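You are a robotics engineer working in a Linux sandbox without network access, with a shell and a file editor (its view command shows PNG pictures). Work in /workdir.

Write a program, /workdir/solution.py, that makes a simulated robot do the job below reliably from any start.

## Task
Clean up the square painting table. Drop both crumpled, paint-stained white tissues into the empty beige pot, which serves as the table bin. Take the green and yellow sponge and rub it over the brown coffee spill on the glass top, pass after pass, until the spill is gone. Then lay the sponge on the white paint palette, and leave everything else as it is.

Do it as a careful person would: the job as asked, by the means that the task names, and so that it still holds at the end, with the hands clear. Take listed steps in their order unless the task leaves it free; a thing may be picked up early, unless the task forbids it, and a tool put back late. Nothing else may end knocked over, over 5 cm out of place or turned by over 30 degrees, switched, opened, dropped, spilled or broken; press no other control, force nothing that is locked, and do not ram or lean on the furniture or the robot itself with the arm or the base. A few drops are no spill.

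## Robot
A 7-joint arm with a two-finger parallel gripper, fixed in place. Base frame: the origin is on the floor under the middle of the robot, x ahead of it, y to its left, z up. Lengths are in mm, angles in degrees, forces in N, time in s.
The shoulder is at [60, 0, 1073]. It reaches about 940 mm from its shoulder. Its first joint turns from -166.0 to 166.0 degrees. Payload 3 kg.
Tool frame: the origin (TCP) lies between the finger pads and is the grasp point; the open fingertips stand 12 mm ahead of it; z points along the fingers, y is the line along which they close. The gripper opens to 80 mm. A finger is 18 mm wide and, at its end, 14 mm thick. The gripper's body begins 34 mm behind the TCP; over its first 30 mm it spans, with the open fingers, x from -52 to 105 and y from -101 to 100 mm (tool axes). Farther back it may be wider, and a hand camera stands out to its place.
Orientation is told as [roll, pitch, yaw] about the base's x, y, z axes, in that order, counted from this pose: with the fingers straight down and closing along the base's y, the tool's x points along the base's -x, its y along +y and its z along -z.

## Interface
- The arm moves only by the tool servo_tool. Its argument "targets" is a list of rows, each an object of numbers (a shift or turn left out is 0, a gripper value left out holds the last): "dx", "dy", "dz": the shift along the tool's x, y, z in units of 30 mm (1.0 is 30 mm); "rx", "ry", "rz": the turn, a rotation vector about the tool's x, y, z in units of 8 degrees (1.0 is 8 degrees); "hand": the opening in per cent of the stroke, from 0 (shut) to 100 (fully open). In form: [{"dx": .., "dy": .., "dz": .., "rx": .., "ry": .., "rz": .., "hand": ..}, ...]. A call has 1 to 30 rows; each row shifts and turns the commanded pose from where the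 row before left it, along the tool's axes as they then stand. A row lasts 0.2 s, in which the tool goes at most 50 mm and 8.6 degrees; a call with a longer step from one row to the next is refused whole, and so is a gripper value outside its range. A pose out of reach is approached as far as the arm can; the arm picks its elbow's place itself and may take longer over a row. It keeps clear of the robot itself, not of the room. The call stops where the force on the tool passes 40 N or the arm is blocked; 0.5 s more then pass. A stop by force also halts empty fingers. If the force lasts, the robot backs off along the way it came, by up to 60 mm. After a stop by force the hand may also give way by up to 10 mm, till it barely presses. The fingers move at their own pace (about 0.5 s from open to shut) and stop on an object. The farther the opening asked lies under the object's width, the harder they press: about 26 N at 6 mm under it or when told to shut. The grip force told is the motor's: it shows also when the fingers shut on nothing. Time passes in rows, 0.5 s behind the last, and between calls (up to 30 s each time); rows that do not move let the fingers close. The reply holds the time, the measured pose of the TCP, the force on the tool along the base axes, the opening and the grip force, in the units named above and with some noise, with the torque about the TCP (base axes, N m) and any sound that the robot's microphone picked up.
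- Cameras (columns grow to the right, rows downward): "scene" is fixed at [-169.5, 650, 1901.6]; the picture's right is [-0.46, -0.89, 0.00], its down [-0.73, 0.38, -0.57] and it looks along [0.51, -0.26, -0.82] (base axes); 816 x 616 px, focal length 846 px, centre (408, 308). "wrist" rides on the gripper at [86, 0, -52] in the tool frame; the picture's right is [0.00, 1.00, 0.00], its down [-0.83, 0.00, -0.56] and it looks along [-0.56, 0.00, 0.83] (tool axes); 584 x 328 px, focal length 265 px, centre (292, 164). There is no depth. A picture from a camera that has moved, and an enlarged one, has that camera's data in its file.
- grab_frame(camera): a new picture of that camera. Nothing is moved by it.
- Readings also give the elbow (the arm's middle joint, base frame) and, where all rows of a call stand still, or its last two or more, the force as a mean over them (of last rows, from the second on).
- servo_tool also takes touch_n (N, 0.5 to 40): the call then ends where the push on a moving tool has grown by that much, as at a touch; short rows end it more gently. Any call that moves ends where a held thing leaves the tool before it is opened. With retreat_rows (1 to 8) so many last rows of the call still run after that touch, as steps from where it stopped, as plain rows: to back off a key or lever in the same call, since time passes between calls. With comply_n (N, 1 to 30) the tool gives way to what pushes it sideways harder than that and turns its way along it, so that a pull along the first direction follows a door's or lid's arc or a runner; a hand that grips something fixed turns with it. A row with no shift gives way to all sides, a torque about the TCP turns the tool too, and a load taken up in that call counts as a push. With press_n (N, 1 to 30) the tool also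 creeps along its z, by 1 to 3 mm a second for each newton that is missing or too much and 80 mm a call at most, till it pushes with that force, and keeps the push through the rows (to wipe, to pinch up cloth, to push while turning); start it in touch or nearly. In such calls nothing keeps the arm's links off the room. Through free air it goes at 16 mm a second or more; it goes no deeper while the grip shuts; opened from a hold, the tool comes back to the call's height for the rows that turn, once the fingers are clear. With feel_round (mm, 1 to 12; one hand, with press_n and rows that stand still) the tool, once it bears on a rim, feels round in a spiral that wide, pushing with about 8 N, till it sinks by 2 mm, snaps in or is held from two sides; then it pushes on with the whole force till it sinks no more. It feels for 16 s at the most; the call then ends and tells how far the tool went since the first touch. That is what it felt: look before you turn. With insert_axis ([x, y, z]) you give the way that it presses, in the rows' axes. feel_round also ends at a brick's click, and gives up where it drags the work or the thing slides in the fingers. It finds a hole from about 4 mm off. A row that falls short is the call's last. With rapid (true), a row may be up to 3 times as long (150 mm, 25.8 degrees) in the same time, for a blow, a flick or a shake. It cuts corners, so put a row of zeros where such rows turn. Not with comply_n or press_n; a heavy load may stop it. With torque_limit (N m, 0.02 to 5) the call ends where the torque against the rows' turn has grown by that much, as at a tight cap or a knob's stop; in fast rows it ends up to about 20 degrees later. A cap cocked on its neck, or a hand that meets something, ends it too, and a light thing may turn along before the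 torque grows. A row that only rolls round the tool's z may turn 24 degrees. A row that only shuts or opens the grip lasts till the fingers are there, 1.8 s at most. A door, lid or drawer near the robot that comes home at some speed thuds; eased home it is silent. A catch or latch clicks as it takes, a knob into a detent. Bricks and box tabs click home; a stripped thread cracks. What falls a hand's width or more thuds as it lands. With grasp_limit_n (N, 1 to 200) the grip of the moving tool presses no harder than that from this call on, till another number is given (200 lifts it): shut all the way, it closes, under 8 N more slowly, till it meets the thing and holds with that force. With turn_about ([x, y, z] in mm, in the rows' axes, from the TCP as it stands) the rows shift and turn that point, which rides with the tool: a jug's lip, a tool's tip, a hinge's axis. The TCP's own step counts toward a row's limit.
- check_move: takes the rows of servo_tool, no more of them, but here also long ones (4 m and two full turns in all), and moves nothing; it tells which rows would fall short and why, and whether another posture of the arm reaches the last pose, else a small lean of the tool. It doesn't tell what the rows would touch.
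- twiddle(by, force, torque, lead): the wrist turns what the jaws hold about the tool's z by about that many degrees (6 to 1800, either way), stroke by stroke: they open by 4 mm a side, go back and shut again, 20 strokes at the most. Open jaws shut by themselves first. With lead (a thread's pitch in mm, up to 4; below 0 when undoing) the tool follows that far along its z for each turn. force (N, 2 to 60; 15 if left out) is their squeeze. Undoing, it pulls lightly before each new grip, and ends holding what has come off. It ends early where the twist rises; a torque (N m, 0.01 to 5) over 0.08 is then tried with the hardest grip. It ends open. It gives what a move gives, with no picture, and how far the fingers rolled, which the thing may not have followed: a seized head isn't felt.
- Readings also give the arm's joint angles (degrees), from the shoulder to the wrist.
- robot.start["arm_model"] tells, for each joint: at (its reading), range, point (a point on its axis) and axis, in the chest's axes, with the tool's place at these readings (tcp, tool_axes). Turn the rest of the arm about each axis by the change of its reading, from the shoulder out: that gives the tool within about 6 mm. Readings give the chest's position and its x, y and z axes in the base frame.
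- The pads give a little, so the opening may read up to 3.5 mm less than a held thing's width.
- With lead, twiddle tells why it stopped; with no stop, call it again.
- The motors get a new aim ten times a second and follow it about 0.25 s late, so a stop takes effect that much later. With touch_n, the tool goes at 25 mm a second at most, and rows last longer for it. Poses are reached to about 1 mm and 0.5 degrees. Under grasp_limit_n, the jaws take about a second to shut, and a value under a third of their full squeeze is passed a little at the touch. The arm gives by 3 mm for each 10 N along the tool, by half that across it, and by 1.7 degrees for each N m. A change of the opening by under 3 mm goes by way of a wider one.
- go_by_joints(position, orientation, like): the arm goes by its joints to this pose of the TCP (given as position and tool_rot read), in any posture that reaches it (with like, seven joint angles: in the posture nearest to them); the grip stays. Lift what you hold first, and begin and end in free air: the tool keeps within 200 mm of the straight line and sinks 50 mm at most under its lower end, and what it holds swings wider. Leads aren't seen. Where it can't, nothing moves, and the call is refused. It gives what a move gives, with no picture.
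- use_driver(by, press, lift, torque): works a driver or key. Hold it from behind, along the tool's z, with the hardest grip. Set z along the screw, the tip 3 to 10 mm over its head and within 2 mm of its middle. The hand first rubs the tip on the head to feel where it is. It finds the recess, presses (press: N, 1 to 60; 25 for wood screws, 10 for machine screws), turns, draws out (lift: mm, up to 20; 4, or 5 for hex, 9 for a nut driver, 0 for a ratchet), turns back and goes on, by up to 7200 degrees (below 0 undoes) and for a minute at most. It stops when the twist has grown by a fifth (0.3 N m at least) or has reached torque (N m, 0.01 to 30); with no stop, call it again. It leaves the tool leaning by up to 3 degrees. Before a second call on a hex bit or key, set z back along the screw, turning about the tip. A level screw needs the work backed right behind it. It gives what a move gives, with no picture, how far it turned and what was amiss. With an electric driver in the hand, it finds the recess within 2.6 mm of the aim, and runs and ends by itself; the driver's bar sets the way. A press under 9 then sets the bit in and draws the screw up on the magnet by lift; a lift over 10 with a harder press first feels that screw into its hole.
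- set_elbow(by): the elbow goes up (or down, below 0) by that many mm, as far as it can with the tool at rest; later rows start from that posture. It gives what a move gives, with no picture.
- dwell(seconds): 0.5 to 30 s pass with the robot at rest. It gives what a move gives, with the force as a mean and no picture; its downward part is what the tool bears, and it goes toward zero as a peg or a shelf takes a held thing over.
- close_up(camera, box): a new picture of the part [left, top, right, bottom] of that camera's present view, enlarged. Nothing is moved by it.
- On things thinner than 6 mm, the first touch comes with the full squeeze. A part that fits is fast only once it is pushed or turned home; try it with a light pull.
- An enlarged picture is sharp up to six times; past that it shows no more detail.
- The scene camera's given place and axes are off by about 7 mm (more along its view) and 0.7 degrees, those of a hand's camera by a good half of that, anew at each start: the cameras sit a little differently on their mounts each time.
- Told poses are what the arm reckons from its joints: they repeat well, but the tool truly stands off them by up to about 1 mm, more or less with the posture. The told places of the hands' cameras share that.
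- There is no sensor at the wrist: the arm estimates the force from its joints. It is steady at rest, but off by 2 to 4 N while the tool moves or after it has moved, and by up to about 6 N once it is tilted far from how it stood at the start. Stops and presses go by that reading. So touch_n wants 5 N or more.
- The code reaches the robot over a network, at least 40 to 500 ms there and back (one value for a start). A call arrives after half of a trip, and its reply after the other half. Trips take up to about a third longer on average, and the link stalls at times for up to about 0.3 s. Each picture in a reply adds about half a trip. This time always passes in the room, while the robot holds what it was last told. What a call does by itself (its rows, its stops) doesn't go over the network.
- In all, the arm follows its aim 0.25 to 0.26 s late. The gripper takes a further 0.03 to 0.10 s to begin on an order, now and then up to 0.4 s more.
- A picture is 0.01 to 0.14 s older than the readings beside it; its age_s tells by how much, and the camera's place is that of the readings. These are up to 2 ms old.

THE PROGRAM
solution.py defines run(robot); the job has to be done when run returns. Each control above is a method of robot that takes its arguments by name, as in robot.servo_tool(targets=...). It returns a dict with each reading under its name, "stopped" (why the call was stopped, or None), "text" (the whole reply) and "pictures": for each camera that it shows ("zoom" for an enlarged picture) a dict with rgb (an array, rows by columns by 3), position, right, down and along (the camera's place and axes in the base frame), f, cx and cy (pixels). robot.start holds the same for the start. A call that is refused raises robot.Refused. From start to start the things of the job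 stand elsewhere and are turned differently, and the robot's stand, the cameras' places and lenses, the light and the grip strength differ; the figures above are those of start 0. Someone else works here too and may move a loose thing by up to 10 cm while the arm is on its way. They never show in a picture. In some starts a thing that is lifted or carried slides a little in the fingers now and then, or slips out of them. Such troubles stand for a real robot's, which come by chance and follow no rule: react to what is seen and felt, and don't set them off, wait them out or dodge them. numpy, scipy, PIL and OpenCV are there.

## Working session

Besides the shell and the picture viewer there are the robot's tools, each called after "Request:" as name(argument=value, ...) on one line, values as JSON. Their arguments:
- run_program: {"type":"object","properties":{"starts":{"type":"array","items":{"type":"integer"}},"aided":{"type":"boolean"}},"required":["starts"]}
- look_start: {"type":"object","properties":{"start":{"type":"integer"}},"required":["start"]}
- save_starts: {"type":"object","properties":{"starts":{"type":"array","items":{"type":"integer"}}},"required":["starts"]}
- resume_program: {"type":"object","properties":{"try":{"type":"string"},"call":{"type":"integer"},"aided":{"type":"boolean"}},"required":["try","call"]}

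Start 0 reads:
clock: 0.0
position: [381.2, 169.7, 1120.2]
tool_rot: [0.0, 0.1, 0.0]
contact_force: [0.0, 0.0, 0.0]
wrist_torque: [0.0, 0.0, 0.0]
finger_gap: 80.1
finger_force: 0.0
joint angles: [25.6, -35.0, 1.9, 144.7, 1.2, 70.4, 26.8]
elbow: [-44.0, -46.9, 1379.1]
chest position: [-0.1, -0.1, 1073.2]
chest axes: [[1.0, -0.0002, 0.0], [0.0002, 1.0, 0.0], [0.0, 0.0, 1.0]]
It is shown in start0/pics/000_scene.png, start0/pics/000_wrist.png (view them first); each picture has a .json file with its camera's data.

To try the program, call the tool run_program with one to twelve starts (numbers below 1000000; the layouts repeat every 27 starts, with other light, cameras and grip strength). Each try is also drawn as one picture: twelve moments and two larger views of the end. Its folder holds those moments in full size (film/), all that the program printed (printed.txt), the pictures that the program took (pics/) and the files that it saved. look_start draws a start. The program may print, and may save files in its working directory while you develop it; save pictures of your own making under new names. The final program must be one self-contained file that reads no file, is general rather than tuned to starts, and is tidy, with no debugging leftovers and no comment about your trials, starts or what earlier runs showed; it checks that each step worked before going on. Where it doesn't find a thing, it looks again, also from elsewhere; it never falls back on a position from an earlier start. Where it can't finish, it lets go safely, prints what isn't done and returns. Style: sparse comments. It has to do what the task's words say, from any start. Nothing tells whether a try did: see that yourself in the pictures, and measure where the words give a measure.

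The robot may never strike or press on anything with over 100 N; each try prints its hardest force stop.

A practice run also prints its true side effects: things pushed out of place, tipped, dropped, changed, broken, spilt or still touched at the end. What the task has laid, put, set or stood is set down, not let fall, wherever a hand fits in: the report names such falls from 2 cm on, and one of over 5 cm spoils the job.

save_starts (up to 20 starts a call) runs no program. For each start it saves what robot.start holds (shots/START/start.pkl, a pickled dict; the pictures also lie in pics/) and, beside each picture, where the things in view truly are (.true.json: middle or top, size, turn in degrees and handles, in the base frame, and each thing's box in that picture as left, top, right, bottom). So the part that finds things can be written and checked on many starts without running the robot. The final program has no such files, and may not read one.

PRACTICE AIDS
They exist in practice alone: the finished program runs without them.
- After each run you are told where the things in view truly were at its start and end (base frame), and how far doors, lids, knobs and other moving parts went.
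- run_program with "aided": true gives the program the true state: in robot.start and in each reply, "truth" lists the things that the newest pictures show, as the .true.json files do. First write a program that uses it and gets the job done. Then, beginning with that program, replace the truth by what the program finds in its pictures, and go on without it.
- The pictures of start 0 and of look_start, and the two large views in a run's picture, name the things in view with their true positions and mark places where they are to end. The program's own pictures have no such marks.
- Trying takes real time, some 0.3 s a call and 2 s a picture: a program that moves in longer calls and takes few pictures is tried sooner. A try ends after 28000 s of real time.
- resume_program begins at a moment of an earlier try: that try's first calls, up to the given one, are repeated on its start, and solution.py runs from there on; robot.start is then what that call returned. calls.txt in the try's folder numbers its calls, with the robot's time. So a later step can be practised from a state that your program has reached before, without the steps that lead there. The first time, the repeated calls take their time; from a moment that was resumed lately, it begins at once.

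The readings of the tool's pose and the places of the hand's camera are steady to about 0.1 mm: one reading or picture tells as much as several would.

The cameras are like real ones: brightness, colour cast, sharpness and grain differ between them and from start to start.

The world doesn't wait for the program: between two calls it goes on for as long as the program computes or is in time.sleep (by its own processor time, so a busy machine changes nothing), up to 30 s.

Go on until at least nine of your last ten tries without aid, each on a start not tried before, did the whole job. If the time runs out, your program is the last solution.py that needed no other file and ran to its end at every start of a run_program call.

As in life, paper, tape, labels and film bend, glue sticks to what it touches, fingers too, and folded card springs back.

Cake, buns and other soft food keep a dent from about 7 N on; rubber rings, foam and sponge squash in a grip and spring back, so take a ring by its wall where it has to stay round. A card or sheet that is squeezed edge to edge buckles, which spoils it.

```bash
cd /workdir; ls -laR . | head -50; cat start0/pics/*.json; nproc; python3 -c "import sys,cv2,scipy,numpy;print(sys.version,cv2.__version__,scipy.__version__,numpy.__version__)"; pip list 2>/dev/null
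```

```text
.:
total 16
drwxr-xr-x  4 agent agent 4096 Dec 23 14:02 .
drwxr-xr-x 22 root  root  4096 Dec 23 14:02 ..
drwxr-xr-x  2 agent agent 4096 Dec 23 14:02 pics
drwxr-xr-x  3 agent agent 4096 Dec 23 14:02 start0

./pics:
total 8
drwxr-xr-x 2 agent agent 4096 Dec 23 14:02 .
drwxr-xr-x 4 agent agent 4096 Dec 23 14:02 ..

./start0:
total 12
drwxr-xr-x 3 agent agent 4096 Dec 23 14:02 .
drwxr-xr-x 4 agent agent 4096 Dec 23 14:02 ..
drwxr-xr-x 2 agent agent 4096 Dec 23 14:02 pics

./start0/pics:
total 1424
drwxr-xr-x 2 agent agent    4096 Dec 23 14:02 .
drwxr-xr-x 3 agent agent    4096 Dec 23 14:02 ..
-rw-r--r-- 1 agent agent     196 Jan  1  1970 000_scene.json
-rw-r--r-- 1 agent agent 1069174 Jan  1  1970 000_scene.png
-rw-r--r-- 1 agent agent     191 Jan  1  1970 000_wrist.json
-rw-r--r-- 1 agent agent  368106 Jan  1  1970 000_wrist.png
{"position": [-169.5, 650.0, 1901.6], "right": [-0.4568, -0.8896, 0.0], "down": [-0.7309, 0.3753, -0.57], "along": [0.5071, -0.2604, -0.8216], "f": 846.2, "cx": 408.0, "cy": 308.0, "age_s": 0.077}{"position": [294.9, 171.0, 1172.9], "right": [-0.0002, 1.0, -0.0], "down": [0.8272, 0.0001, 0.5619], "along": [0.5619, 0.0001, -0.8272], "f": 265.2, "cx": 292.0, "cy": 164.0, "age_s": 0.083}2
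3.13.15 (main, Aug  5 2026, 12:25:43) [GCC 15.3.0] 4.12.0 1.16.1 2.3.5
```

View /workdir/start0/pics/000_scene.png

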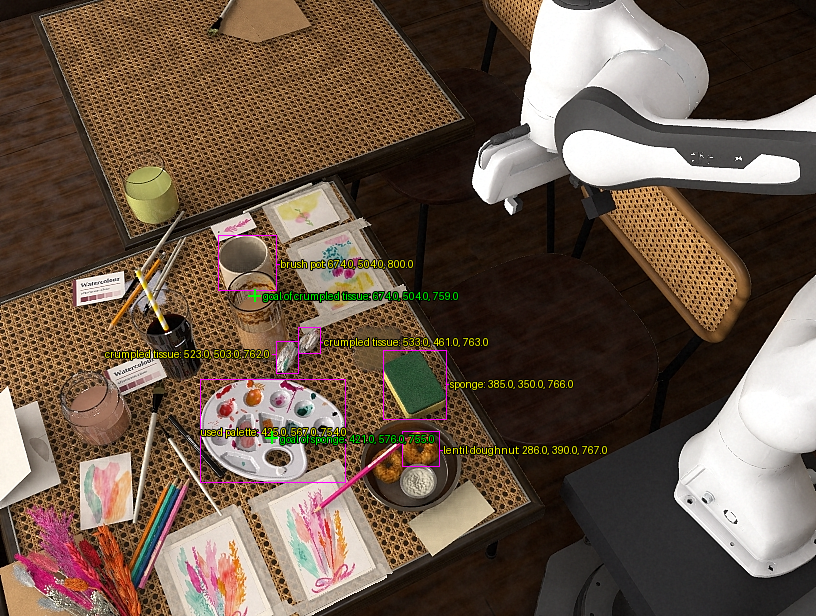

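View /workdir/start0/pics/000_wrist.png

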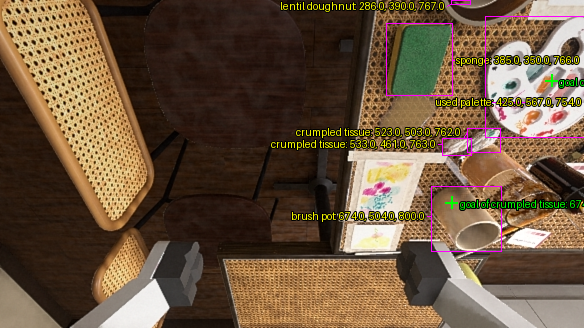

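Request:
save_starts(starts=[0,1,2,3,4,5,6,7,8,9,10,11,12,13,14,15,16,17,18,19])

```text
shots/0: start.pkl, pics/000_scene.true.json, pics/000_wrist.true.json
shots/1: start.pkl, pics/000_scene.true.json, pics/000_wrist.true.json
shots/2: start.pkl, pics/000_scene.true.json, pics/000_wrist.true.json
shots/3: start.pkl, pics/000_scene.true.json, pics/000_wrist.true.json
shots/4: start.pkl, pics/000_scene.true.json, pics/000_wrist.true.json
shots/5: start.pkl, pics/000_scene.true.json, pics/000_wrist.true.json
shots/6: start.pkl, pics/000_scene.true.json, pics/000_wrist.true.json
shots/7: start.pkl, pics/000_scene.true.json, pics/000_wrist.true.json
shots/8: start.pkl, pics/000_scene.true.json, pics/000_wrist.true.json
shots/9: start.pkl, pics/000_scene.true.json, pics/000_wrist.true.json
shots/10: start.pkl, pics/000_scene.true.json, pics/000_wrist.true.json
shots/11: start.pkl, pics/000_scene.true.json, pics/000_wrist.true.json
shots/12: start.pkl, pics/000_scene.true.json, pics/000_wrist.true.json
shots/13: start.pkl, pics/000_scene.true.json, pics/000_wrist.true.json
shots/14: start.pkl, pics/000_scene.true.json, pics/000_wrist.true.json
shots/15: start.pkl, pics/000_scene.true.json, pics/000_wrist.true.json
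shots/16: start.pkl, pics/000_scene.true.json, pics/000_wrist.true.json
shots/17: start.pkl, pics/000_scene.true.json, pics/000_wrist.true.json
shots/18: start.pkl, pics/000_scene.true.json, pics/000_wrist.true.json
shots/19: start.pkl, pics/000_scene.true.json, pics/000_wrist.true.json
```

```bash
cd /workdir; ls -la shots/0 shots/0/pics; cat shots/0/pics/*.true.json; python3 -c "
import pickle
s=pickle.load(open('shots/0/start.pkl','rb'))
for k,v in s.items():
    if k=='pictures':
        for c,p in v.items(): print(c,{a:(b if a!='rgb' else b.shape) for a,b in p.items()})
    else: print(k,v)
"
```

```text
shots/0:
total 2052
drwxr-xr-x  3 agent agent    4096 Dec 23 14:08 .
drwxr-xr-x 22 agent agent    4096 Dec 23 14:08 ..
drwxr-xr-x  2 agent agent    4096 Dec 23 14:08 pics
-rw-r--r--  1 agent agent 2085319 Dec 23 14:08 start.pkl

shots/0/pics:
total 1412
drwxr-xr-x 2 agent agent    4096 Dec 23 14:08 .
drwxr-xr-x 3 agent agent    4096 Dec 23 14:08 ..
-rw-r--r-- 1 agent agent     196 Jan  1  1970 000_scene.json
-rw-r--r-- 1 agent agent 1054624 Jan  1  1970 000_scene.png
-rw-r--r-- 1 agent agent    1208 Jan  1  1970 000_scene.true.json
-rw-r--r-- 1 agent agent     191 Jan  1  1970 000_wrist.json
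-rw-r--r-- 1 agent agent  364234 Jan  1  1970 000_wrist.png
-rw-r--r-- 1 agent agent    1201 Jan  1  1970 000_wrist.true.json
{"time_s": 0.0, "things": [{"name": "crumpled tissue", "centre": [523.0, 503.0, 762.0], "corners": [[543.0, 490.0, 763.0], [506.0, 525.0, 763.0], [502.0, 520.0, 765.0], [528.0, 482.0, 759.0]], "top_z": 776.0, "box": [276, 341, 298, 373]}, {"name": "brush pot", "centre": [674.0, 504.0, 800.0], "size": [80.0, 80.0, 100.0], "yaw": -150.0, "tilt": 0, "foot_top_z": [750.0, 850.0], "box": [218, 235, 276, 290]}, {"name": "crumpled tissue", "centre": [533.0, 461.0, 763.0], "corners": [[547.0, 443.0, 767.0], [528.0, 481.0, 763.0], [518.0, 473.0, 765.0], [535.0, 443.0, 762.0]], "top_z": 776.0, "box": [298, 327, 320, 353]}, {"name": "sponge", "centre": [385.0, 350.0, 766.0], "corners": [[430.0, 320.0, 779.0], [430.0, 380.0, 753.0], [340.0, 380.0, 753.0], [340.0, 320.0, 753.0]], "top_z": 782.0, "box": [383, 350, 446, 419]}, {"name": "used palette", "centre": [425.0, 567.0, 754.0], "size": [201.0, 188.0, 9.0], "yaw": -90.0, "tilt": 0, "foot_top_z": [750.0, 759.0], "box": [200, 379, 345, 482]}, {"name": "lentil doughnut", "centre": [286.0, 390.0, 767.0], "corners": [[313.0, 392.0, 765.0], [278.0, 415.0, 768.0], [263.0, 373.0, 771.0], [294.0, 364.0, 765.0]], "top_z": 783.0, "box": [402, 431, 439, 466]}]}{"time_s": 0.0, "things": [{"name": "crumpled tissue", "centre": [523.0, 503.0, 762.0], "corners": [[543.0, 490.0, 763.0], [506.0, 525.0, 763.0], [502.0, 520.0, 765.0], [528.0, 482.0, 759.0]], "top_z": 776.0, "box": [467, 128, 500, 152]}, {"name": "brush pot", "centre": [674.0, 504.0, 800.0], "size": [80.0, 80.0, 100.0], "yaw": -150.0, "tilt": 0, "foot_top_z": [750.0, 850.0], "box": [431, 186, 501, 251]}, {"name": "crumpled tissue", "centre": [533.0, 461.0, 763.0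], "corners": [[547.0, 443.0, 767.0], [528.0, 481.0, 763.0], [518.0, 473.0, 765.0], [535.0, 443.0, 762.0]], "top_z": 776.0, "box": [442, 138, 471, 155]}, {"name": "sponge", "centre": [385.0, 350.0, 766.0], "corners": [[430.0, 320.0, 779.0], [430.0, 380.0, 753.0], [340.0, 380.0, 753.0], [340.0, 320.0, 753.0]], "top_z": 782.0, "box": [386, 23, 452, 95]}, {"name": "used palette", "centre": [425.0, 567.0, 754.0], "size": [201.0, 188.0, 9.0], "yaw": -90.0, "tilt": 0, "foot_top_z": [750.0, 759.0], "box": [485, 16, 584, 137]}, {"name": "lentil doughnut", "centre": [286.0, 390.0, 767.0], "corners": [[313.0, 392.0, 765.0], [278.0, 415.0, 768.0], [263.0, 373.0, 771.0], [294.0, 364.0, 765.0]], "top_z": 783.0, "box": [451, 0, 470, 4]}]}stopped None
text clock: 0.0
position: [381.2, 169.7, 1120.2]
tool_rot: [0.0, 0.1, 0.0]
contact_force: [0.0, 0.0, 0.0]
wrist_torque: [0.0, 0.0, 0.0]
finger_gap: 80.1
finger_force: 0.0
joint angles: [25.6, -35.0, 1.9, 144.7, 1.2, 70.4, 26.8]
elbow: [-44.0, -46.9, 1379.1]
chest position: [-0.1, -0.1, 1073.2]
chest axes: [[1.0, -0.0002, 0.0], [0.0002, 1.0, 0.0], [0.0, 0.0, 1.0]]
clock 0.0
position [381.2, 169.7, 1120.2]
tool_rot [0.0, 0.1, 0.0]
contact_force [0.0, 0.0, 0.0]
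wrist_torque [0.0, 0.0, 0.0]
finger_gap 80.1
finger_force 0.0
joint angles [25.6, -35.0, 1.9, 144.7, 1.2, 70.4, 26.8]
elbow [-44.0, -46.9, 1379.1]
chest position [-0.1, -0.1, 1073.2]
chest axes [[1.0, -0.0002, 0.0], [0.0002, 1.0, 0.0], [0.0, 0.0, 1.0]]
scene {'position': array([-169.5,  650. , 1901.6]), 'right': array([-0.4568, -0.8896,  0.    ]), 'down': array([-0.7309,  0.3753, -0.57  ]), 'along': array([ 0.5071, -0.2604, -0.8216]), 'f': 846.2, 'cx': 408.0, 'cy': 308.0, 'age_s': 0.077, 'rgb': (616, 816, 3)}
wrist {'position': array([ 294.9,  171. , 1172.9]), 'right': array([-2.e-04,  1.e+00, -0.e+00]), 'down': array([8.272e-01, 1.000e-04, 5.619e-01]), 'along': array([ 5.619e-01,  1.000e-04, -8.272e-01]), 'f': 265.2, 'cx': 292.0, 'cy': 164.0, 'age_s': 0.083, 'rgb': (328, 584, 3)}
arm_model {'at': [25.65, -35.03, 1.91, 144.71, 1.18, 70.36, 26.84], 'range': [[-164.0, 164.0], [-99.0, 99.0], [-164.0, 164.0], [6.0, 174.0], [-164.0, 164.0], [-33.0, 179.0], [-209.0, 119.0]], 'point': [[60.0, 0.0, 0.0], [60.0, 0.0, 0.0], [-103.5, -78.5, 258.8], [-43.8, -46.8, 306.1], [302.9, 130.3, 254.3], [302.9, 130.3, 254.3], [381.3, 170.0, 147.2]], 'axis': [[0.0, 0.0, 1.0], [-0.4328, 0.9015, 0.0], [-0.5175, -0.2485, 0.8188], [-0.4572, 0.8892, -0.0191], [0.8402, 0.4248, -0.337], [-0.451, 0.8925, 0.0003], [-0.0011, -0.0002, -1.0]], 'slides': [False, False, False, False, False, False, False], 'tcp': [381.2, 170.0, 47.2], 'tool_axes': [[-1.0, 0.0006, 0.0011], [0.0006, 1.0, -0.0002], [-0.0011, -0.0002, -1.0]]}
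```

Request:
save_starts(starts=[20,21,22,23,24,25,26,27,28,29,30,31,32,33,34,35,36,37,38,39])

```text
shots/20: start.pkl, pics/000_scene.true.json, pics/000_wrist.true.json
shots/21: start.pkl, pics/000_scene.true.json, pics/000_wrist.true.json
shots/22: start.pkl, pics/000_scene.true.json, pics/000_wrist.true.json
shots/23: start.pkl, pics/000_scene.true.json, pics/000_wrist.true.json
shots/24: start.pkl, pics/000_scene.true.json, pics/000_wrist.true.json
shots/25: start.pkl, pics/000_scene.true.json, pics/000_wrist.true.json
shots/26: start.pkl, pics/000_scene.true.json, pics/000_wrist.true.json
shots/27: start.pkl, pics/000_scene.true.json, pics/000_wrist.true.json
shots/28: start.pkl, pics/000_scene.true.json, pics/000_wrist.true.json
shots/29: start.pkl, pics/000_scene.true.json, pics/000_wrist.true.json
shots/30: start.pkl, pics/000_scene.true.json, pics/000_wrist.true.json
shots/31: start.pkl, pics/000_scene.true.json, pics/000_wrist.true.json
shots/32: start.pkl, pics/000_scene.true.json, pics/000_wrist.true.json
shots/33: start.pkl, pics/000_scene.true.json, pics/000_wrist.true.json
shots/34: start.pkl, pics/000_scene.true.json, pics/000_wrist.true.json
shots/35: start.pkl, pics/000_scene.true.json, pics/000_wrist.true.json
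shots/36: start.pkl, pics/000_scene.true.json, pics/000_wrist.true.json
shots/37: start.pkl, pics/000_scene.true.json, pics/000_wrist.true.json
shots/38: start.pkl, pics/000_scene.true.json, pics/000_wrist.true.json
shots/39: start.pkl, pics/000_scene.true.json, pics/000_wrist.true.json
```

```bash
cd /workdir; mkdir -p dev; cat > dev/sum.py <<'E'
import pickle,json,numpy as np,cv2
for i in range(40):
    s=pickle.load(open(f'shots/{i}/start.pkl','rb'))
    t=json.load(open(f'shots/{i}/pics/000_scene.true.json'))['things']
    p=s['pictures']['scene']
    print(i,s['position'],s['tool_rot'],s['chest position'],p['position'],p['along'],p['f'])
    print('    ',' | '.join(f"{x['name']} {[int(v) for v in x['centre']]}" for x in sorted(t,key=lambda x:x['name'])))
for k in range(5):
    ims=[cv2.imread(f'shots/{i}/pics/000_scene.png') for i in range(6*k,6*k+6)]
    cv2.imwrite(f'dev/m{k}.png',cv2.resize(np.vstack([np.hstack(ims[:3]),np.hstack(ims[3:])]),None,fx=.8,fy=.8,interpolation=cv2.INTER_AREA))
E
python3 dev/sum.py
```

```text
0 [381.2, 169.7, 1120.2] [0.0, 0.1, 0.0] [-0.1, -0.1, 1073.2] [-169.5  650.  1901.6] [ 0.5071 -0.2604 -0.8216] 846.2
     brush pot [674, 504, 800] | crumpled tissue [523, 503, 762] | crumpled tissue [533, 461, 763] | lentil doughnut [286, 390, 767] | sponge [385, 350, 766] | used palette [425, 567, 754]
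1 [438.7, 345.4, 1153.0] [0.0, 0.0, 0.0] [-0.2, 0.1, 1073.0] [ 987.2   16.8 1547.8] [-0.5678  0.3427 -0.7484] 822.3
     bottom tape on the garden painting [615, 267, 751] | brush pot [757, 384, 800] | chutney cup [286, 319, 771] | crumpled tissue [573, 403, 762] | crumpled tissue [583, 361, 763] | flared glass [640, 553, 824] | lentil doughnut [334, 341, 766] | lentil doughnut [336, 290, 767] | magenta pencil [333, 390, 780] | ribbed glass [620, 422, 821] | right tape on the unfinished painting [286, 414, 750] | sponge [435, 250, 766] | steel bowl [317, 315, 766] | striped paper straw [655, 555, 852] | top tape on the unfinished painting [373, 471, 751] | used palette [475, 467, 754]
2 [332.8, -353.1, 1113.8] [0.0, 0.0, 0.1] [-0.1, 0.1, 1073.2] [ 939.   278.4 1602.2] [-0.3653 -0.4944 -0.7887] 590.3
     brush pot [853, -241, 800] | crumpled tissue [726, -84, 762] | crumpled tissue [703, -122, 763] | sponge [520, -95, 766] | used palette [701, 30, 754]
3 [344.2, 262.1, 1141.0] [-0.1, 0.1, 0.0] [-0.1, 0.1, 1072.9] [ 289.   774.7 1590. ] [ 0.2555 -0.5156 -0.8178] 742.8
     brush pot [766, 401, 800] | chutney cup [337, 319, 771] | cream paper scrap [281, 295, 750] | crumpled tissue [623, 403, 762] | crumpled tissue [633, 361, 763] | lentil doughnut [386, 290, 767] | lentil doughnut [384, 341, 766] | magenta pencil [383, 390, 780] | right tape on the unfinished painting [336, 414, 750] | sponge [485, 250, 766] | steel bowl [367, 315, 766] | unfinished bouquet painting [341, 469, 750] | used palette [525, 467, 754]
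4 [538.1, -91.6, 1077.8] [0.0, 0.0, 0.0] [0.0, -0.0, 1073.0] [ 278.  -521.5 1601.2] [ 0.3614  0.5054 -0.7836] 753.8
     bottom tape on the garden painting [623, -246, 751] | brush pot [810, -267, 800] | chutney cup [428, 23, 771] | cream paper scrap [372, 45, 750] | crumpled tissue [690, -120, 762] | crumpled tissue [668, -157, 763] | lentil doughnut [442, -32, 767] | lentil doughnut [477, 5, 766] | magenta pencil [511, 41, 780] | ribbed glass [737, -140, 821] | right tape on the unfinished painting [495, 90, 750] | sponge [484, -131, 766] | steel bowl [447, -1, 766] | striped paper straw [856, -70, 852] | top tape on the unfinished painting [597, 70, 751] | used palette [666, -5, 754]
5 [383.1, 322.9, 1160.0] [0.0, 0.0, 0.0] [0.1, 0.1, 1073.1] [ 885.1 -151.6 1417.2] [-0.5238  0.6409 -0.5612] 789.2
     brush pot [718, 457, 800] | chutney cup [287, 369, 771] | cream paper scrap [231, 345, 750] | crumpled tissue [573, 453, 762] | crumpled tissue [583, 411, 763] | lentil doughnut [336, 340, 767] | lentil doughnut [334, 391, 766] | magenta pencil [333, 440, 780] | right tape on the unfinished painting [286, 464, 750] | sponge [435, 300, 766] | steel bowl [317, 365, 766] | used palette [475, 517, 754]
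6 [135.6, 469.3, 1098.0] [0.0, 0.0, 0.0] [0.0, 0.1, 1072.8] [ 536.5 -126.  1616.9] [-0.0395  0.6121 -0.7898] 720.4
     bottom tape on the finished painting [265, 662, 751] | bottom tape on the unfinished painting [257, 525, 751] | brush pot [807, 427, 800] | chutney cup [336, 369, 771] | cream paper scrap [281, 345, 750] | crumpled tissue [623, 453, 762] | crumpled tissue [633, 411, 763] | left tape on the unfinished painting [347, 575, 750] | lentil doughnut [384, 391, 766] | magenta pencil [383, 440, 780] | right tape on the finished painting [343, 614, 750] | right tape on the unfinished painting [336, 464, 750] | sponge [485, 300, 766] | steel bowl [367, 365, 766] | unfinished bouquet painting [340, 519, 750] | used palette [525, 517, 754]
7 [298.2, 382.8, 1127.6] [0.0, 0.0, 0.1] [-0.1, 0.1, 1073.1] [ 895.1 -191.3 1429.7] [-0.5282  0.6302 -0.5691] 784.5
     bottom tape on the unfinished painting [207, 475, 751] | brush pot [728, 406, 800] | chutney cup [286, 319, 771] | cream paper scrap [231, 295, 750] | crumpled tissue [573, 403, 762] | crumpled tissue [583, 361, 763] | left tape on the unfinished painting [297, 525, 750] | lentil doughnut [334, 341, 766] | lentil doughnut [336, 290, 767] | magenta pencil [333, 390, 780] | right tape on the unfinished painting [286, 414, 750] | sponge [445, 237, 766] | steel bowl [317, 315, 766] | top tape on the unfinished painting [373, 471, 751] | unfinished bouquet painting [290, 469, 750] | used palette [475, 467, 754]
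8 [498.8, -110.3, 1081.9] [0.0, 0.1, 0.1] [-0.1, -0.1, 1073.3] [   6.3  738.5 1449.3] [ 0.531  -0.5476 -0.6467] 659.1
     brush pot [734, 398, 800] | crumpled tissue [573, 403, 762] | crumpled tissue [583, 361, 763] | sponge [435, 250, 766] | used palette [475, 467, 754]
9 [448.0, 10.8, 1084.9] [0.0, 0.0, -0.1] [0.1, 0.0, 1073.0] [ 930.4  -83.6 1569.3] [-0.4183  0.519  -0.7454] 846.2
     brush pot [779, 385, 800] | crumpled tissue [700, 401, 762] | crumpled tissue [583, 361, 763] | lentil doughnut [336, 290, 767] | sponge [435, 250, 766] | used palette [475, 467, 754]
10 [501.6, -89.4, 1076.9] [0.0, 0.0, 0.1] [-0.0, 0.1, 1073.0] [ 338.1  776.6 1608.1] [ 0.1867 -0.5004 -0.8454] 741.5
     brush pot [772, 378, 800] | crumpled tissue [573, 403, 762] | crumpled tissue [583, 361, 763] | sponge [435, 250, 766] | used palette [475, 467, 754]
11 [434.9, 338.1, 1110.3] [0.0, 0.0, 0.0] [0.2, -0.3, 1073.1] [1006.8  -28.5 1413.4] [-0.6303  0.5012 -0.5929] 818.0
     bottom tape on the garden painting [565, 367, 751] | brush pot [727, 491, 800] | chutney cup [237, 419, 771] | crumpled tissue [523, 503, 762] | crumpled tissue [533, 461, 763] | garden painting [647, 357, 750] | left tape on the garden painting [653, 412, 750] | lentil doughnut [286, 390, 767] | lentil doughnut [284, 441, 766] | magenta pencil [283, 490, 780] | ribbed glass [570, 522, 821] | right tape on the garden painting [646, 302, 750] | sponge [385, 350, 766] | steel bowl [267, 415, 766] | top tape on the unfinished painting [323, 571, 751] | used palette [425, 567, 754]
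12 [393.9, 115.6, 1078.2] [0.0, 0.0, 0.0] [-0.1, 0.1, 1073.1] [  24.6  656.4 1481.1] [ 0.5926 -0.4291 -0.6817] 645.5
     brush pot [780, 457, 800] | chutney cup [336, 369, 771] | cream paper scrap [281, 345, 750] | crumpled tissue [623, 453, 762] | crumpled tissue [633, 411, 763] | lentil doughnut [386, 340, 767] | lentil doughnut [384, 391, 766] | magenta pencil [383, 440, 780] | sponge [485, 300, 766] | steel bowl [367, 365, 766] | used palette [525, 517, 754]
13 [285.5, 392.3, 1122.2] [0.0, 0.0, 0.0] [0.0, -0.0, 1073.2] [1032.7  181.9 1565.3] [-0.6013  0.2764 -0.7497] 739.9
     bottom tape on the unfinished painting [258, 575, 751] | brush pot [777, 505, 800] | chutney cup [337, 419, 771] | cream paper scrap [281, 395, 750] | crumpled tissue [623, 503, 762] | crumpled tissue [633, 461, 763] | left tape on the unfinished painting [347, 625, 750] | lentil doughnut [386, 390, 767] | lentil doughnut [384, 441, 766] | magenta pencil [383, 490, 780] | right tape on the unfinished painting [336, 514, 750] | sponge [485, 350, 766] | steel bowl [367, 415, 766] | top tape on the unfinished painting [423, 571, 751] | unfinished bouquet painting [341, 569, 750] | used palette [525, 567, 754]
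14 [279.9, 444.1, 1084.3] [-0.1, 0.1, 0.0] [-0.1, -0.0, 1073.0] [1122.1  469.8 1478.9] [-0.7266 -0.0786 -0.6826] 770.0
     bottom tape on the unfinished painting [208, 525, 751] | brush pot [740, 425, 800] | chutney cup [287, 369, 771] | cream paper scrap [231, 345, 750] | crumpled tissue [711, 512, 762] | crumpled tissue [583, 411, 763] | left tape on the unfinished painting [297, 575, 750] | lentil doughnut [334, 391, 766] | lentil doughnut [336, 340, 767] | magenta pencil [333, 440, 780] | right tape on the unfinished painting [286, 464, 750] | sponge [452, 305, 766] | steel bowl [317, 365, 766] | top tape on the unfinished painting [373, 521, 751] | unfinished bouquet painting [291, 519, 750] | used palette [475, 517, 754]
15 [165.1, 365.3, 1098.7] [0.0, 0.0, 0.0] [-0.1, -0.1, 1072.9] [ 804.6   66.5 1628. ] [-0.3603  0.4296 -0.828 ] 708.6
     bottom tape on the unfinished painting [207, 575, 751] | brush pot [800, 468, 800] | chutney cup [286, 419, 771] | cream paper scrap [231, 395, 750] | crumpled tissue [573, 503, 762] | crumpled tissue [583, 461, 763] | lentil doughnut [336, 390, 767] | lentil doughnut [334, 441, 766] | magenta pencil [333, 490, 780] | right tape on the unfinished painting [286, 514, 750] | sponge [435, 350, 766] | steel bowl [317, 415, 766] | unfinished bouquet painting [290, 569, 750] | used palette [475, 567, 754]
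16 [332.9, 424.6, 1132.2] [0.0, 0.0, 0.0] [-0.0, 0.1, 1073.0] [ 464.7 -288.9 1426.2] [ 0.0123  0.8237 -0.5668] 806.5
     bottom tape on the unfinished painting [207, 525, 751] | brush pot [773, 421, 800] | chutney cup [286, 369, 771] | cream paper scrap [231, 345, 750] | crumpled tissue [692, 428, 762] | crumpled tissue [583, 411, 763] | left tape on the unfinished painting [297, 575, 750] | lentil doughnut [334, 391, 766] | lentil doughnut [336, 340, 767] | magenta pencil [333, 440, 780] | right tape on the unfinished painting [286, 464, 750] | sponge [435, 300, 766] | steel bowl [317, 365, 766] | top tape on the unfinished painting [373, 521, 751] | unfinished bouquet painting [290, 519, 750] | used palette [475, 517, 754]
17 [369.9, 208.9, 1139.1] [0.0, 0.0, 0.0] [-0.2, 0.3, 1073.1] [ -42.2  678.1 1445.6] [ 0.6661 -0.403  -0.6276] 672.8
     brush pot [767, 511, 800] | chutney cup [337, 419, 771] | cream paper scrap [281, 395, 750] | crumpled tissue [623, 503, 762] | crumpled tissue [633, 461, 763] | lentil doughnut [386, 390, 767] | lentil doughnut [384, 441, 766] | sponge [485, 350, 766] | steel bowl [367, 415, 766] | used palette [525, 567, 754]
18 [531.1, 40.7, 1115.9] [0.0, 0.0, 0.0] [0.1, 0.0, 1073.0] [ 907.1 -246.7 1398.9] [-0.4639  0.7347 -0.495 ] 846.2
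     brush pot [717, 480, 800] | crumpled tissue [573, 503, 762] | crumpled tissue [583, 461, 763] | sponge [453, 350, 766] | used palette [475, 567, 754]
19 [409.8, -119.5, 1147.3] [0.0, 0.0, 0.1] [-0.0, -0.0, 1073.1] [ 711.2  139.7 1427.4] [-0.4347 -0.7    -0.5666] 714.9
     bottom tape on the unfinished painting [525, -207, 751] | brush pot [425, -740, 800] | chutney cup [369, -286, 771] | cream paper scrap [345, -231, 750] | crumpled tissue [453, -573, 762] | crumpled tissue [411, -583, 763] | lentil doughnut [391, -334, 766] | lentil doughnut [340, -336, 767] | magenta pencil [440, -333, 780] | right tape on the unfinished painting [464, -286, 750] | sponge [281, -439, 766] | steel bowl [365, -317, 766] | unfinished bouquet painting [519, -290, 750] | used palette [517, -475, 754]
20 [477.9, 68.5, 1158.6] [0.0, 0.0, 0.0] [0.1, -0.0, 1073.1] [1000.7  107.4 1578.8] [-0.5397  0.2129 -0.8144] 839.2
     brush pot [773, 402, 800] | crumpled tissue [623, 403, 762] | crumpled tissue [633, 361, 763] | sponge [485, 250, 766] | used palette [525, 467, 754]
21 [79.4, 470.5, 1167.8] [0.0, 0.0, 0.0] [-0.0, -0.0, 1073.0] [ 610.6 -326.  1458.2] [-0.1624  0.8131 -0.5589] 808.4
     bottom tape on the unfinished painting [207, 525, 751] | brush pot [767, 424, 800] | crumpled tissue [573, 453, 762] | crumpled tissue [583, 411, 763] | sponge [443, 282, 766] | used palette [475, 517, 754]
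22 [369.0, 62.5, 1120.1] [-0.1, -0.1, -0.1] [0.1, 0.0, 1073.0] [ 626.   797.6 1628.8] [-0.1244 -0.5697 -0.8124] 648.3
     brush pot [733, 426, 800] | crumpled tissue [573, 453, 762] | crumpled tissue [583, 411, 763] | lentil doughnut [336, 340, 767] | sponge [435, 300, 766] | used palette [475, 517, 754]
23 [361.0, 270.5, 1126.4] [0.0, 0.0, 0.0] [0.1, 0.2, 1073.0] [ 948.2 -101.7 1503.1] [-0.4754  0.5514 -0.6855] 766.6
     brush pot [819, 428, 800] | chutney cup [337, 369, 771] | cream paper scrap [281, 345, 750] | crumpled tissue [623, 453, 762] | crumpled tissue [633, 411, 763] | lentil doughnut [386, 340, 767] | lentil doughnut [384, 391, 766] | magenta pencil [383, 440, 780] | right tape on the unfinished painting [336, 464, 750] | sponge [485, 300, 766] | steel bowl [367, 365, 766] | used palette [525, 517, 754]
24 [416.1, -20.8, 1133.5] [0.0, 0.0, 0.0] [-0.1, 0.3, 1073.0] [ 387.5  518.5 1443.7] [ 0.1725 -0.7695 -0.6149] 646.6
     brush pot [861, -255, 800] | chutney cup [463, 58, 771] | cream paper scrap [407, 81, 750] | crumpled tissue [726, -84, 762] | crumpled tissue [703, -122, 763] | lentil doughnut [478, 3, 767] | lentil doughnut [513, 40, 766] | magenta pencil [547, 76, 780] | right tape on the unfinished painting [530, 126, 750] | sponge [520, -95, 766] | steel bowl [482, 34, 766] | used palette [701, 31, 754]
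25 [448.4, -36.9, 1083.9] [0.0, 0.1, 0.0] [0.1, 0.2, 1073.0] [-323.4  933.  1556.5] [ 0.6526 -0.5309 -0.5407] 846.2
     brush pot [720, 438, 800] | crumpled tissue [573, 453, 762] | crumpled tissue [583, 411, 763] | sponge [435, 300, 766] | used palette [475, 517, 754]
26 [413.4, -60.0, 1093.5] [0.0, 0.0, 0.0] [0.1, 0.0, 1073.1] [ 693.9 -443.1 1415.8] [-0.1968  0.8416 -0.503 ] 846.2
     brush pot [782, 402, 800] | crumpled tissue [623, 403, 762] | crumpled tissue [633, 361, 763] | sponge [500, 245, 766] | used palette [525, 467, 754]
27 [380.0, 302.9, 1124.3] [0.0, 0.0, 0.0] [-0.1, -0.1, 1073.0] [ 852.9  -62.4 1480.4] [-0.5075  0.5528 -0.6609] 792.0
     bottom tape on the garden painting [565, 367, 751] | brush pot [674, 504, 800] | chutney cup [237, 419, 771] | cream paper scrap [181, 395, 750] | crumpled tissue [523, 503, 762] | crumpled tissue [533, 461, 763] | lentil doughnut [286, 390, 767] | lentil doughnut [284, 441, 766] | magenta pencil [283, 490, 780] | ribbed glass [570, 522, 821] | sponge [385, 350, 766] | steel bowl [267, 415, 766] | used palette [425, 567, 754]
28 [394.9, 259.7, 1149.3] [0.0, 0.0, 0.0] [0.0, -0.1, 1072.7] [ 804.7 -284.8 1402.7] [-0.4006  0.7359 -0.5459] 752.2
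     brush pot [757, 384, 800] | chutney cup [287, 319, 771] | cream paper scrap [231, 295, 750] | crumpled tissue [573, 403, 762] | crumpled tissue [583, 361, 763] | lentil doughnut [336, 290, 767] | lentil doughnut [334, 341, 766] | magenta pencil [333, 390, 780] | ribbed glass [620, 422, 821] | right tape on the unfinished painting [286, 414, 750] | sponge [435, 250, 766] | steel bowl [317, 315, 766] | used palette [475, 467, 754]
29 [382.2, 106.2, 1086.9] [0.0, 0.0, 0.0] [-0.0, 0.1, 1073.1] [ 907.4  543.2 1387.6] [-0.3555 -0.7283 -0.5858] 682.3
     bottom tape on the unfinished painting [518, 224, 751] | brush pot [854, -241, 800] | chutney cup [463, 58, 771] | cream paper scrap [407, 81, 750] | crumpled tissue [726, -84, 762] | crumpled tissue [703, -122, 763] | left tape on the unfinished painting [617, 197, 750] | lentil doughnut [478, 3, 767] | lentil doughnut [513, 40, 766] | magenta pencil [547, 76, 780] | right tape on the unfinished painting [530, 126, 750] | sponge [520, -95, 766] | steel bowl [482, 34, 766] | top tape on the unfinished painting [632, 105, 751] | unfinished bouquet painting [573, 162, 750] | used palette [701, 31, 754]
30 [393.1, 284.9, 1100.4] [0.0, 0.0, 0.1] [-0.0, -0.1, 1073.3] [ 643.6 -344.8 1357.5] [-0.1948  0.8471 -0.4945] 801.5
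     bottom tape on the unfinished painting [257, 475, 751] | brush pot [766, 401, 800] | chutney cup [336, 319, 771] | cream paper scrap [281, 295, 750] | crumpled tissue [623, 403, 762] | crumpled tissue [633, 361, 763] | left tape on the unfinished painting [347, 525, 750] | lentil doughnut [386, 290, 767] | lentil doughnut [384, 341, 766] | magenta pencil [383, 390, 780] | right tape on the unfinished painting [336, 414, 750] | sponge [485, 250, 766] | steel bowl [367, 315, 766] | top tape on the unfinished painting [423, 471, 751] | unfinished bouquet painting [340, 469, 750] | used palette [525, 467, 754]
31 [307.5, -375.0, 1124.0] [0.1, 0.0, 0.0] [0.0, -0.0, 1073.0] [1032.7  214.9 1526.4] [-0.5304 -0.4654 -0.7085] 620.9
     brush pot [810, -267, 800] | crumpled tissue [690, -120, 762] | crumpled tissue [668, -157, 763] | sponge [484, -131, 766] | used palette [666, -5, 754]
32 [420.4, 286.3, 1153.5] [0.3, 0.1, -0.2] [0.1, -0.0, 1073.1] [  84.6  754.2 1541.9] [ 0.4365 -0.4913 -0.7537] 675.4
     bottom tape on the garden painting [615, 317, 751] | brush pot [718, 457, 800] | chutney cup [287, 369, 771] | cream paper scrap [231, 345, 750] | crumpled tissue [573, 453, 762] | crumpled tissue [583, 411, 763] | lentil doughnut [336, 340, 767] | lentil doughnut [334, 391, 766] | magenta pencil [333, 440, 780] | ribbed glass [620, 472, 821] | sponge [435, 300, 766] | steel bowl [317, 365, 766] | used palette [475, 517, 754]
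33 [405.7, 265.9, 1090.8] [0.0, 0.0, 0.1] [0.0, -0.1, 1073.0] [1154.3   16.6 1383.6] [-0.7097  0.4022 -0.5785] 846.2
     bottom tape on the garden painting [665, 317, 751] | brush pot [807, 427, 800] | chutney cup [336, 369, 771] | cream paper scrap [281, 345, 750] | crumpled tissue [623, 453, 762] | crumpled tissue [633, 411, 763] | lentil doughnut [386, 340, 767] | lentil doughnut [384, 391, 766] | magenta pencil [383, 440, 780] | ribbed glass [670, 472, 821] | right tape on the unfinished painting [336, 464, 750] | sponge [485, 300, 766] | steel bowl [367, 365, 766] | top tape on the unfinished painting [423, 521, 751] | unfinished bouquet painting [340, 519, 750] | used palette [525, 517, 754]
34 [533.9, 80.3, 1136.0] [0.0, -0.1, 0.0] [-0.1, 0.0, 1073.0] [1.1227e+03 1.3000e+00 1.3483e+03] [-0.7618  0.3759 -0.5276] 846.2
     bottom tape on the garden painting [615, 267, 751] | brush pot [728, 406, 800] | crumpled tissue [573, 403, 762] | crumpled tissue [583, 361, 763] | right tape on the garden painting [696, 202, 750] | sponge [445, 237, 766] | used palette [475, 467, 754]
35 [424.9, -16.2, 1160.8] [-0.1, 0.0, -0.1] [-0.1, 0.0, 1073.2] [1023.3 -225.6 1353.4] [-0.6503  0.5952 -0.4721] 800.3
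     brush pot [734, 398, 800] | crumpled tissue [573, 403, 762] | crumpled tissue [583, 361, 763] | sponge [435, 250, 766] | used palette [475, 467, 754]
36 [196.3, 476.1, 1167.1] [-0.1, 0.0, -0.2] [-0.1, -0.0, 1072.8] [ 483.4 -276.2 1528.8] [-0.0038  0.7505 -0.6608] 800.2
     bottom tape on the finished painting [216, 612, 751] | bottom tape on the unfinished painting [208, 475, 751] | brush pot [779, 385, 800] | chutney cup [287, 319, 771] | crumpled tissue [700, 401, 762] | crumpled tissue [583, 361, 763] | left tape on the unfinished painting [297, 525, 750] | lentil doughnut [334, 341, 766] | magenta pencil [333, 390, 780] | right tape on the finished painting [293, 564, 750] | right tape on the unfinished painting [286, 414, 750] | sponge [435, 250, 766] | unfinished bouquet painting [291, 469, 750] | used palette [475, 467, 754]
37 [384.9, 57.1, 1152.8] [-0.1, -0.1, 0.0] [0.0, 0.0, 1073.0] [ 967.5  124.2 1604.9] [-0.5236  0.1677 -0.8353] 781.0
     brush pot [772, 378, 800] | crumpled tissue [573, 403, 762] | crumpled tissue [583, 361, 763] | sponge [435, 250, 766] | used palette [475, 467, 754]
38 [195.3, 447.9, 1089.8] [0.1, 0.0, 0.0] [0.2, 0.2, 1073.0] [ 952.   165.5 1589.3] [-0.5738  0.2784 -0.7703] 740.7
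     bottom tape on the unfinished painting [158, 575, 751] | brush pot [727, 491, 800] | chutney cup [237, 419, 771] | cream paper scrap [181, 395, 750] | crumpled tissue [523, 503, 762] | crumpled tissue [533, 461, 763] | left tape on the unfinished painting [247, 625, 750] | lentil doughnut [284, 441, 766] | lentil doughnut [286, 390, 767] | magenta pencil [283, 490, 780] | right tape on the unfinished painting [236, 514, 750] | sponge [385, 350, 766] | steel bowl [267, 415, 766] | top tape on the unfinished painting [323, 571, 751] | unfinished bouquet painting [241, 569, 750] | used palette [425, 567, 754]
39 [478.3, -54.4, 1089.0] [0.0, 0.0, 0.0] [0.1, -0.1, 1072.8] [1044.8 -186.5 1490.6] [-0.5875  0.5323 -0.6095] 758.5
     brush pot [780, 457, 800] | crumpled tissue [623, 453, 762] | crumpled tissue [633, 411, 763] | sponge [485, 300, 766] | used palette [525, 517, 754]
```

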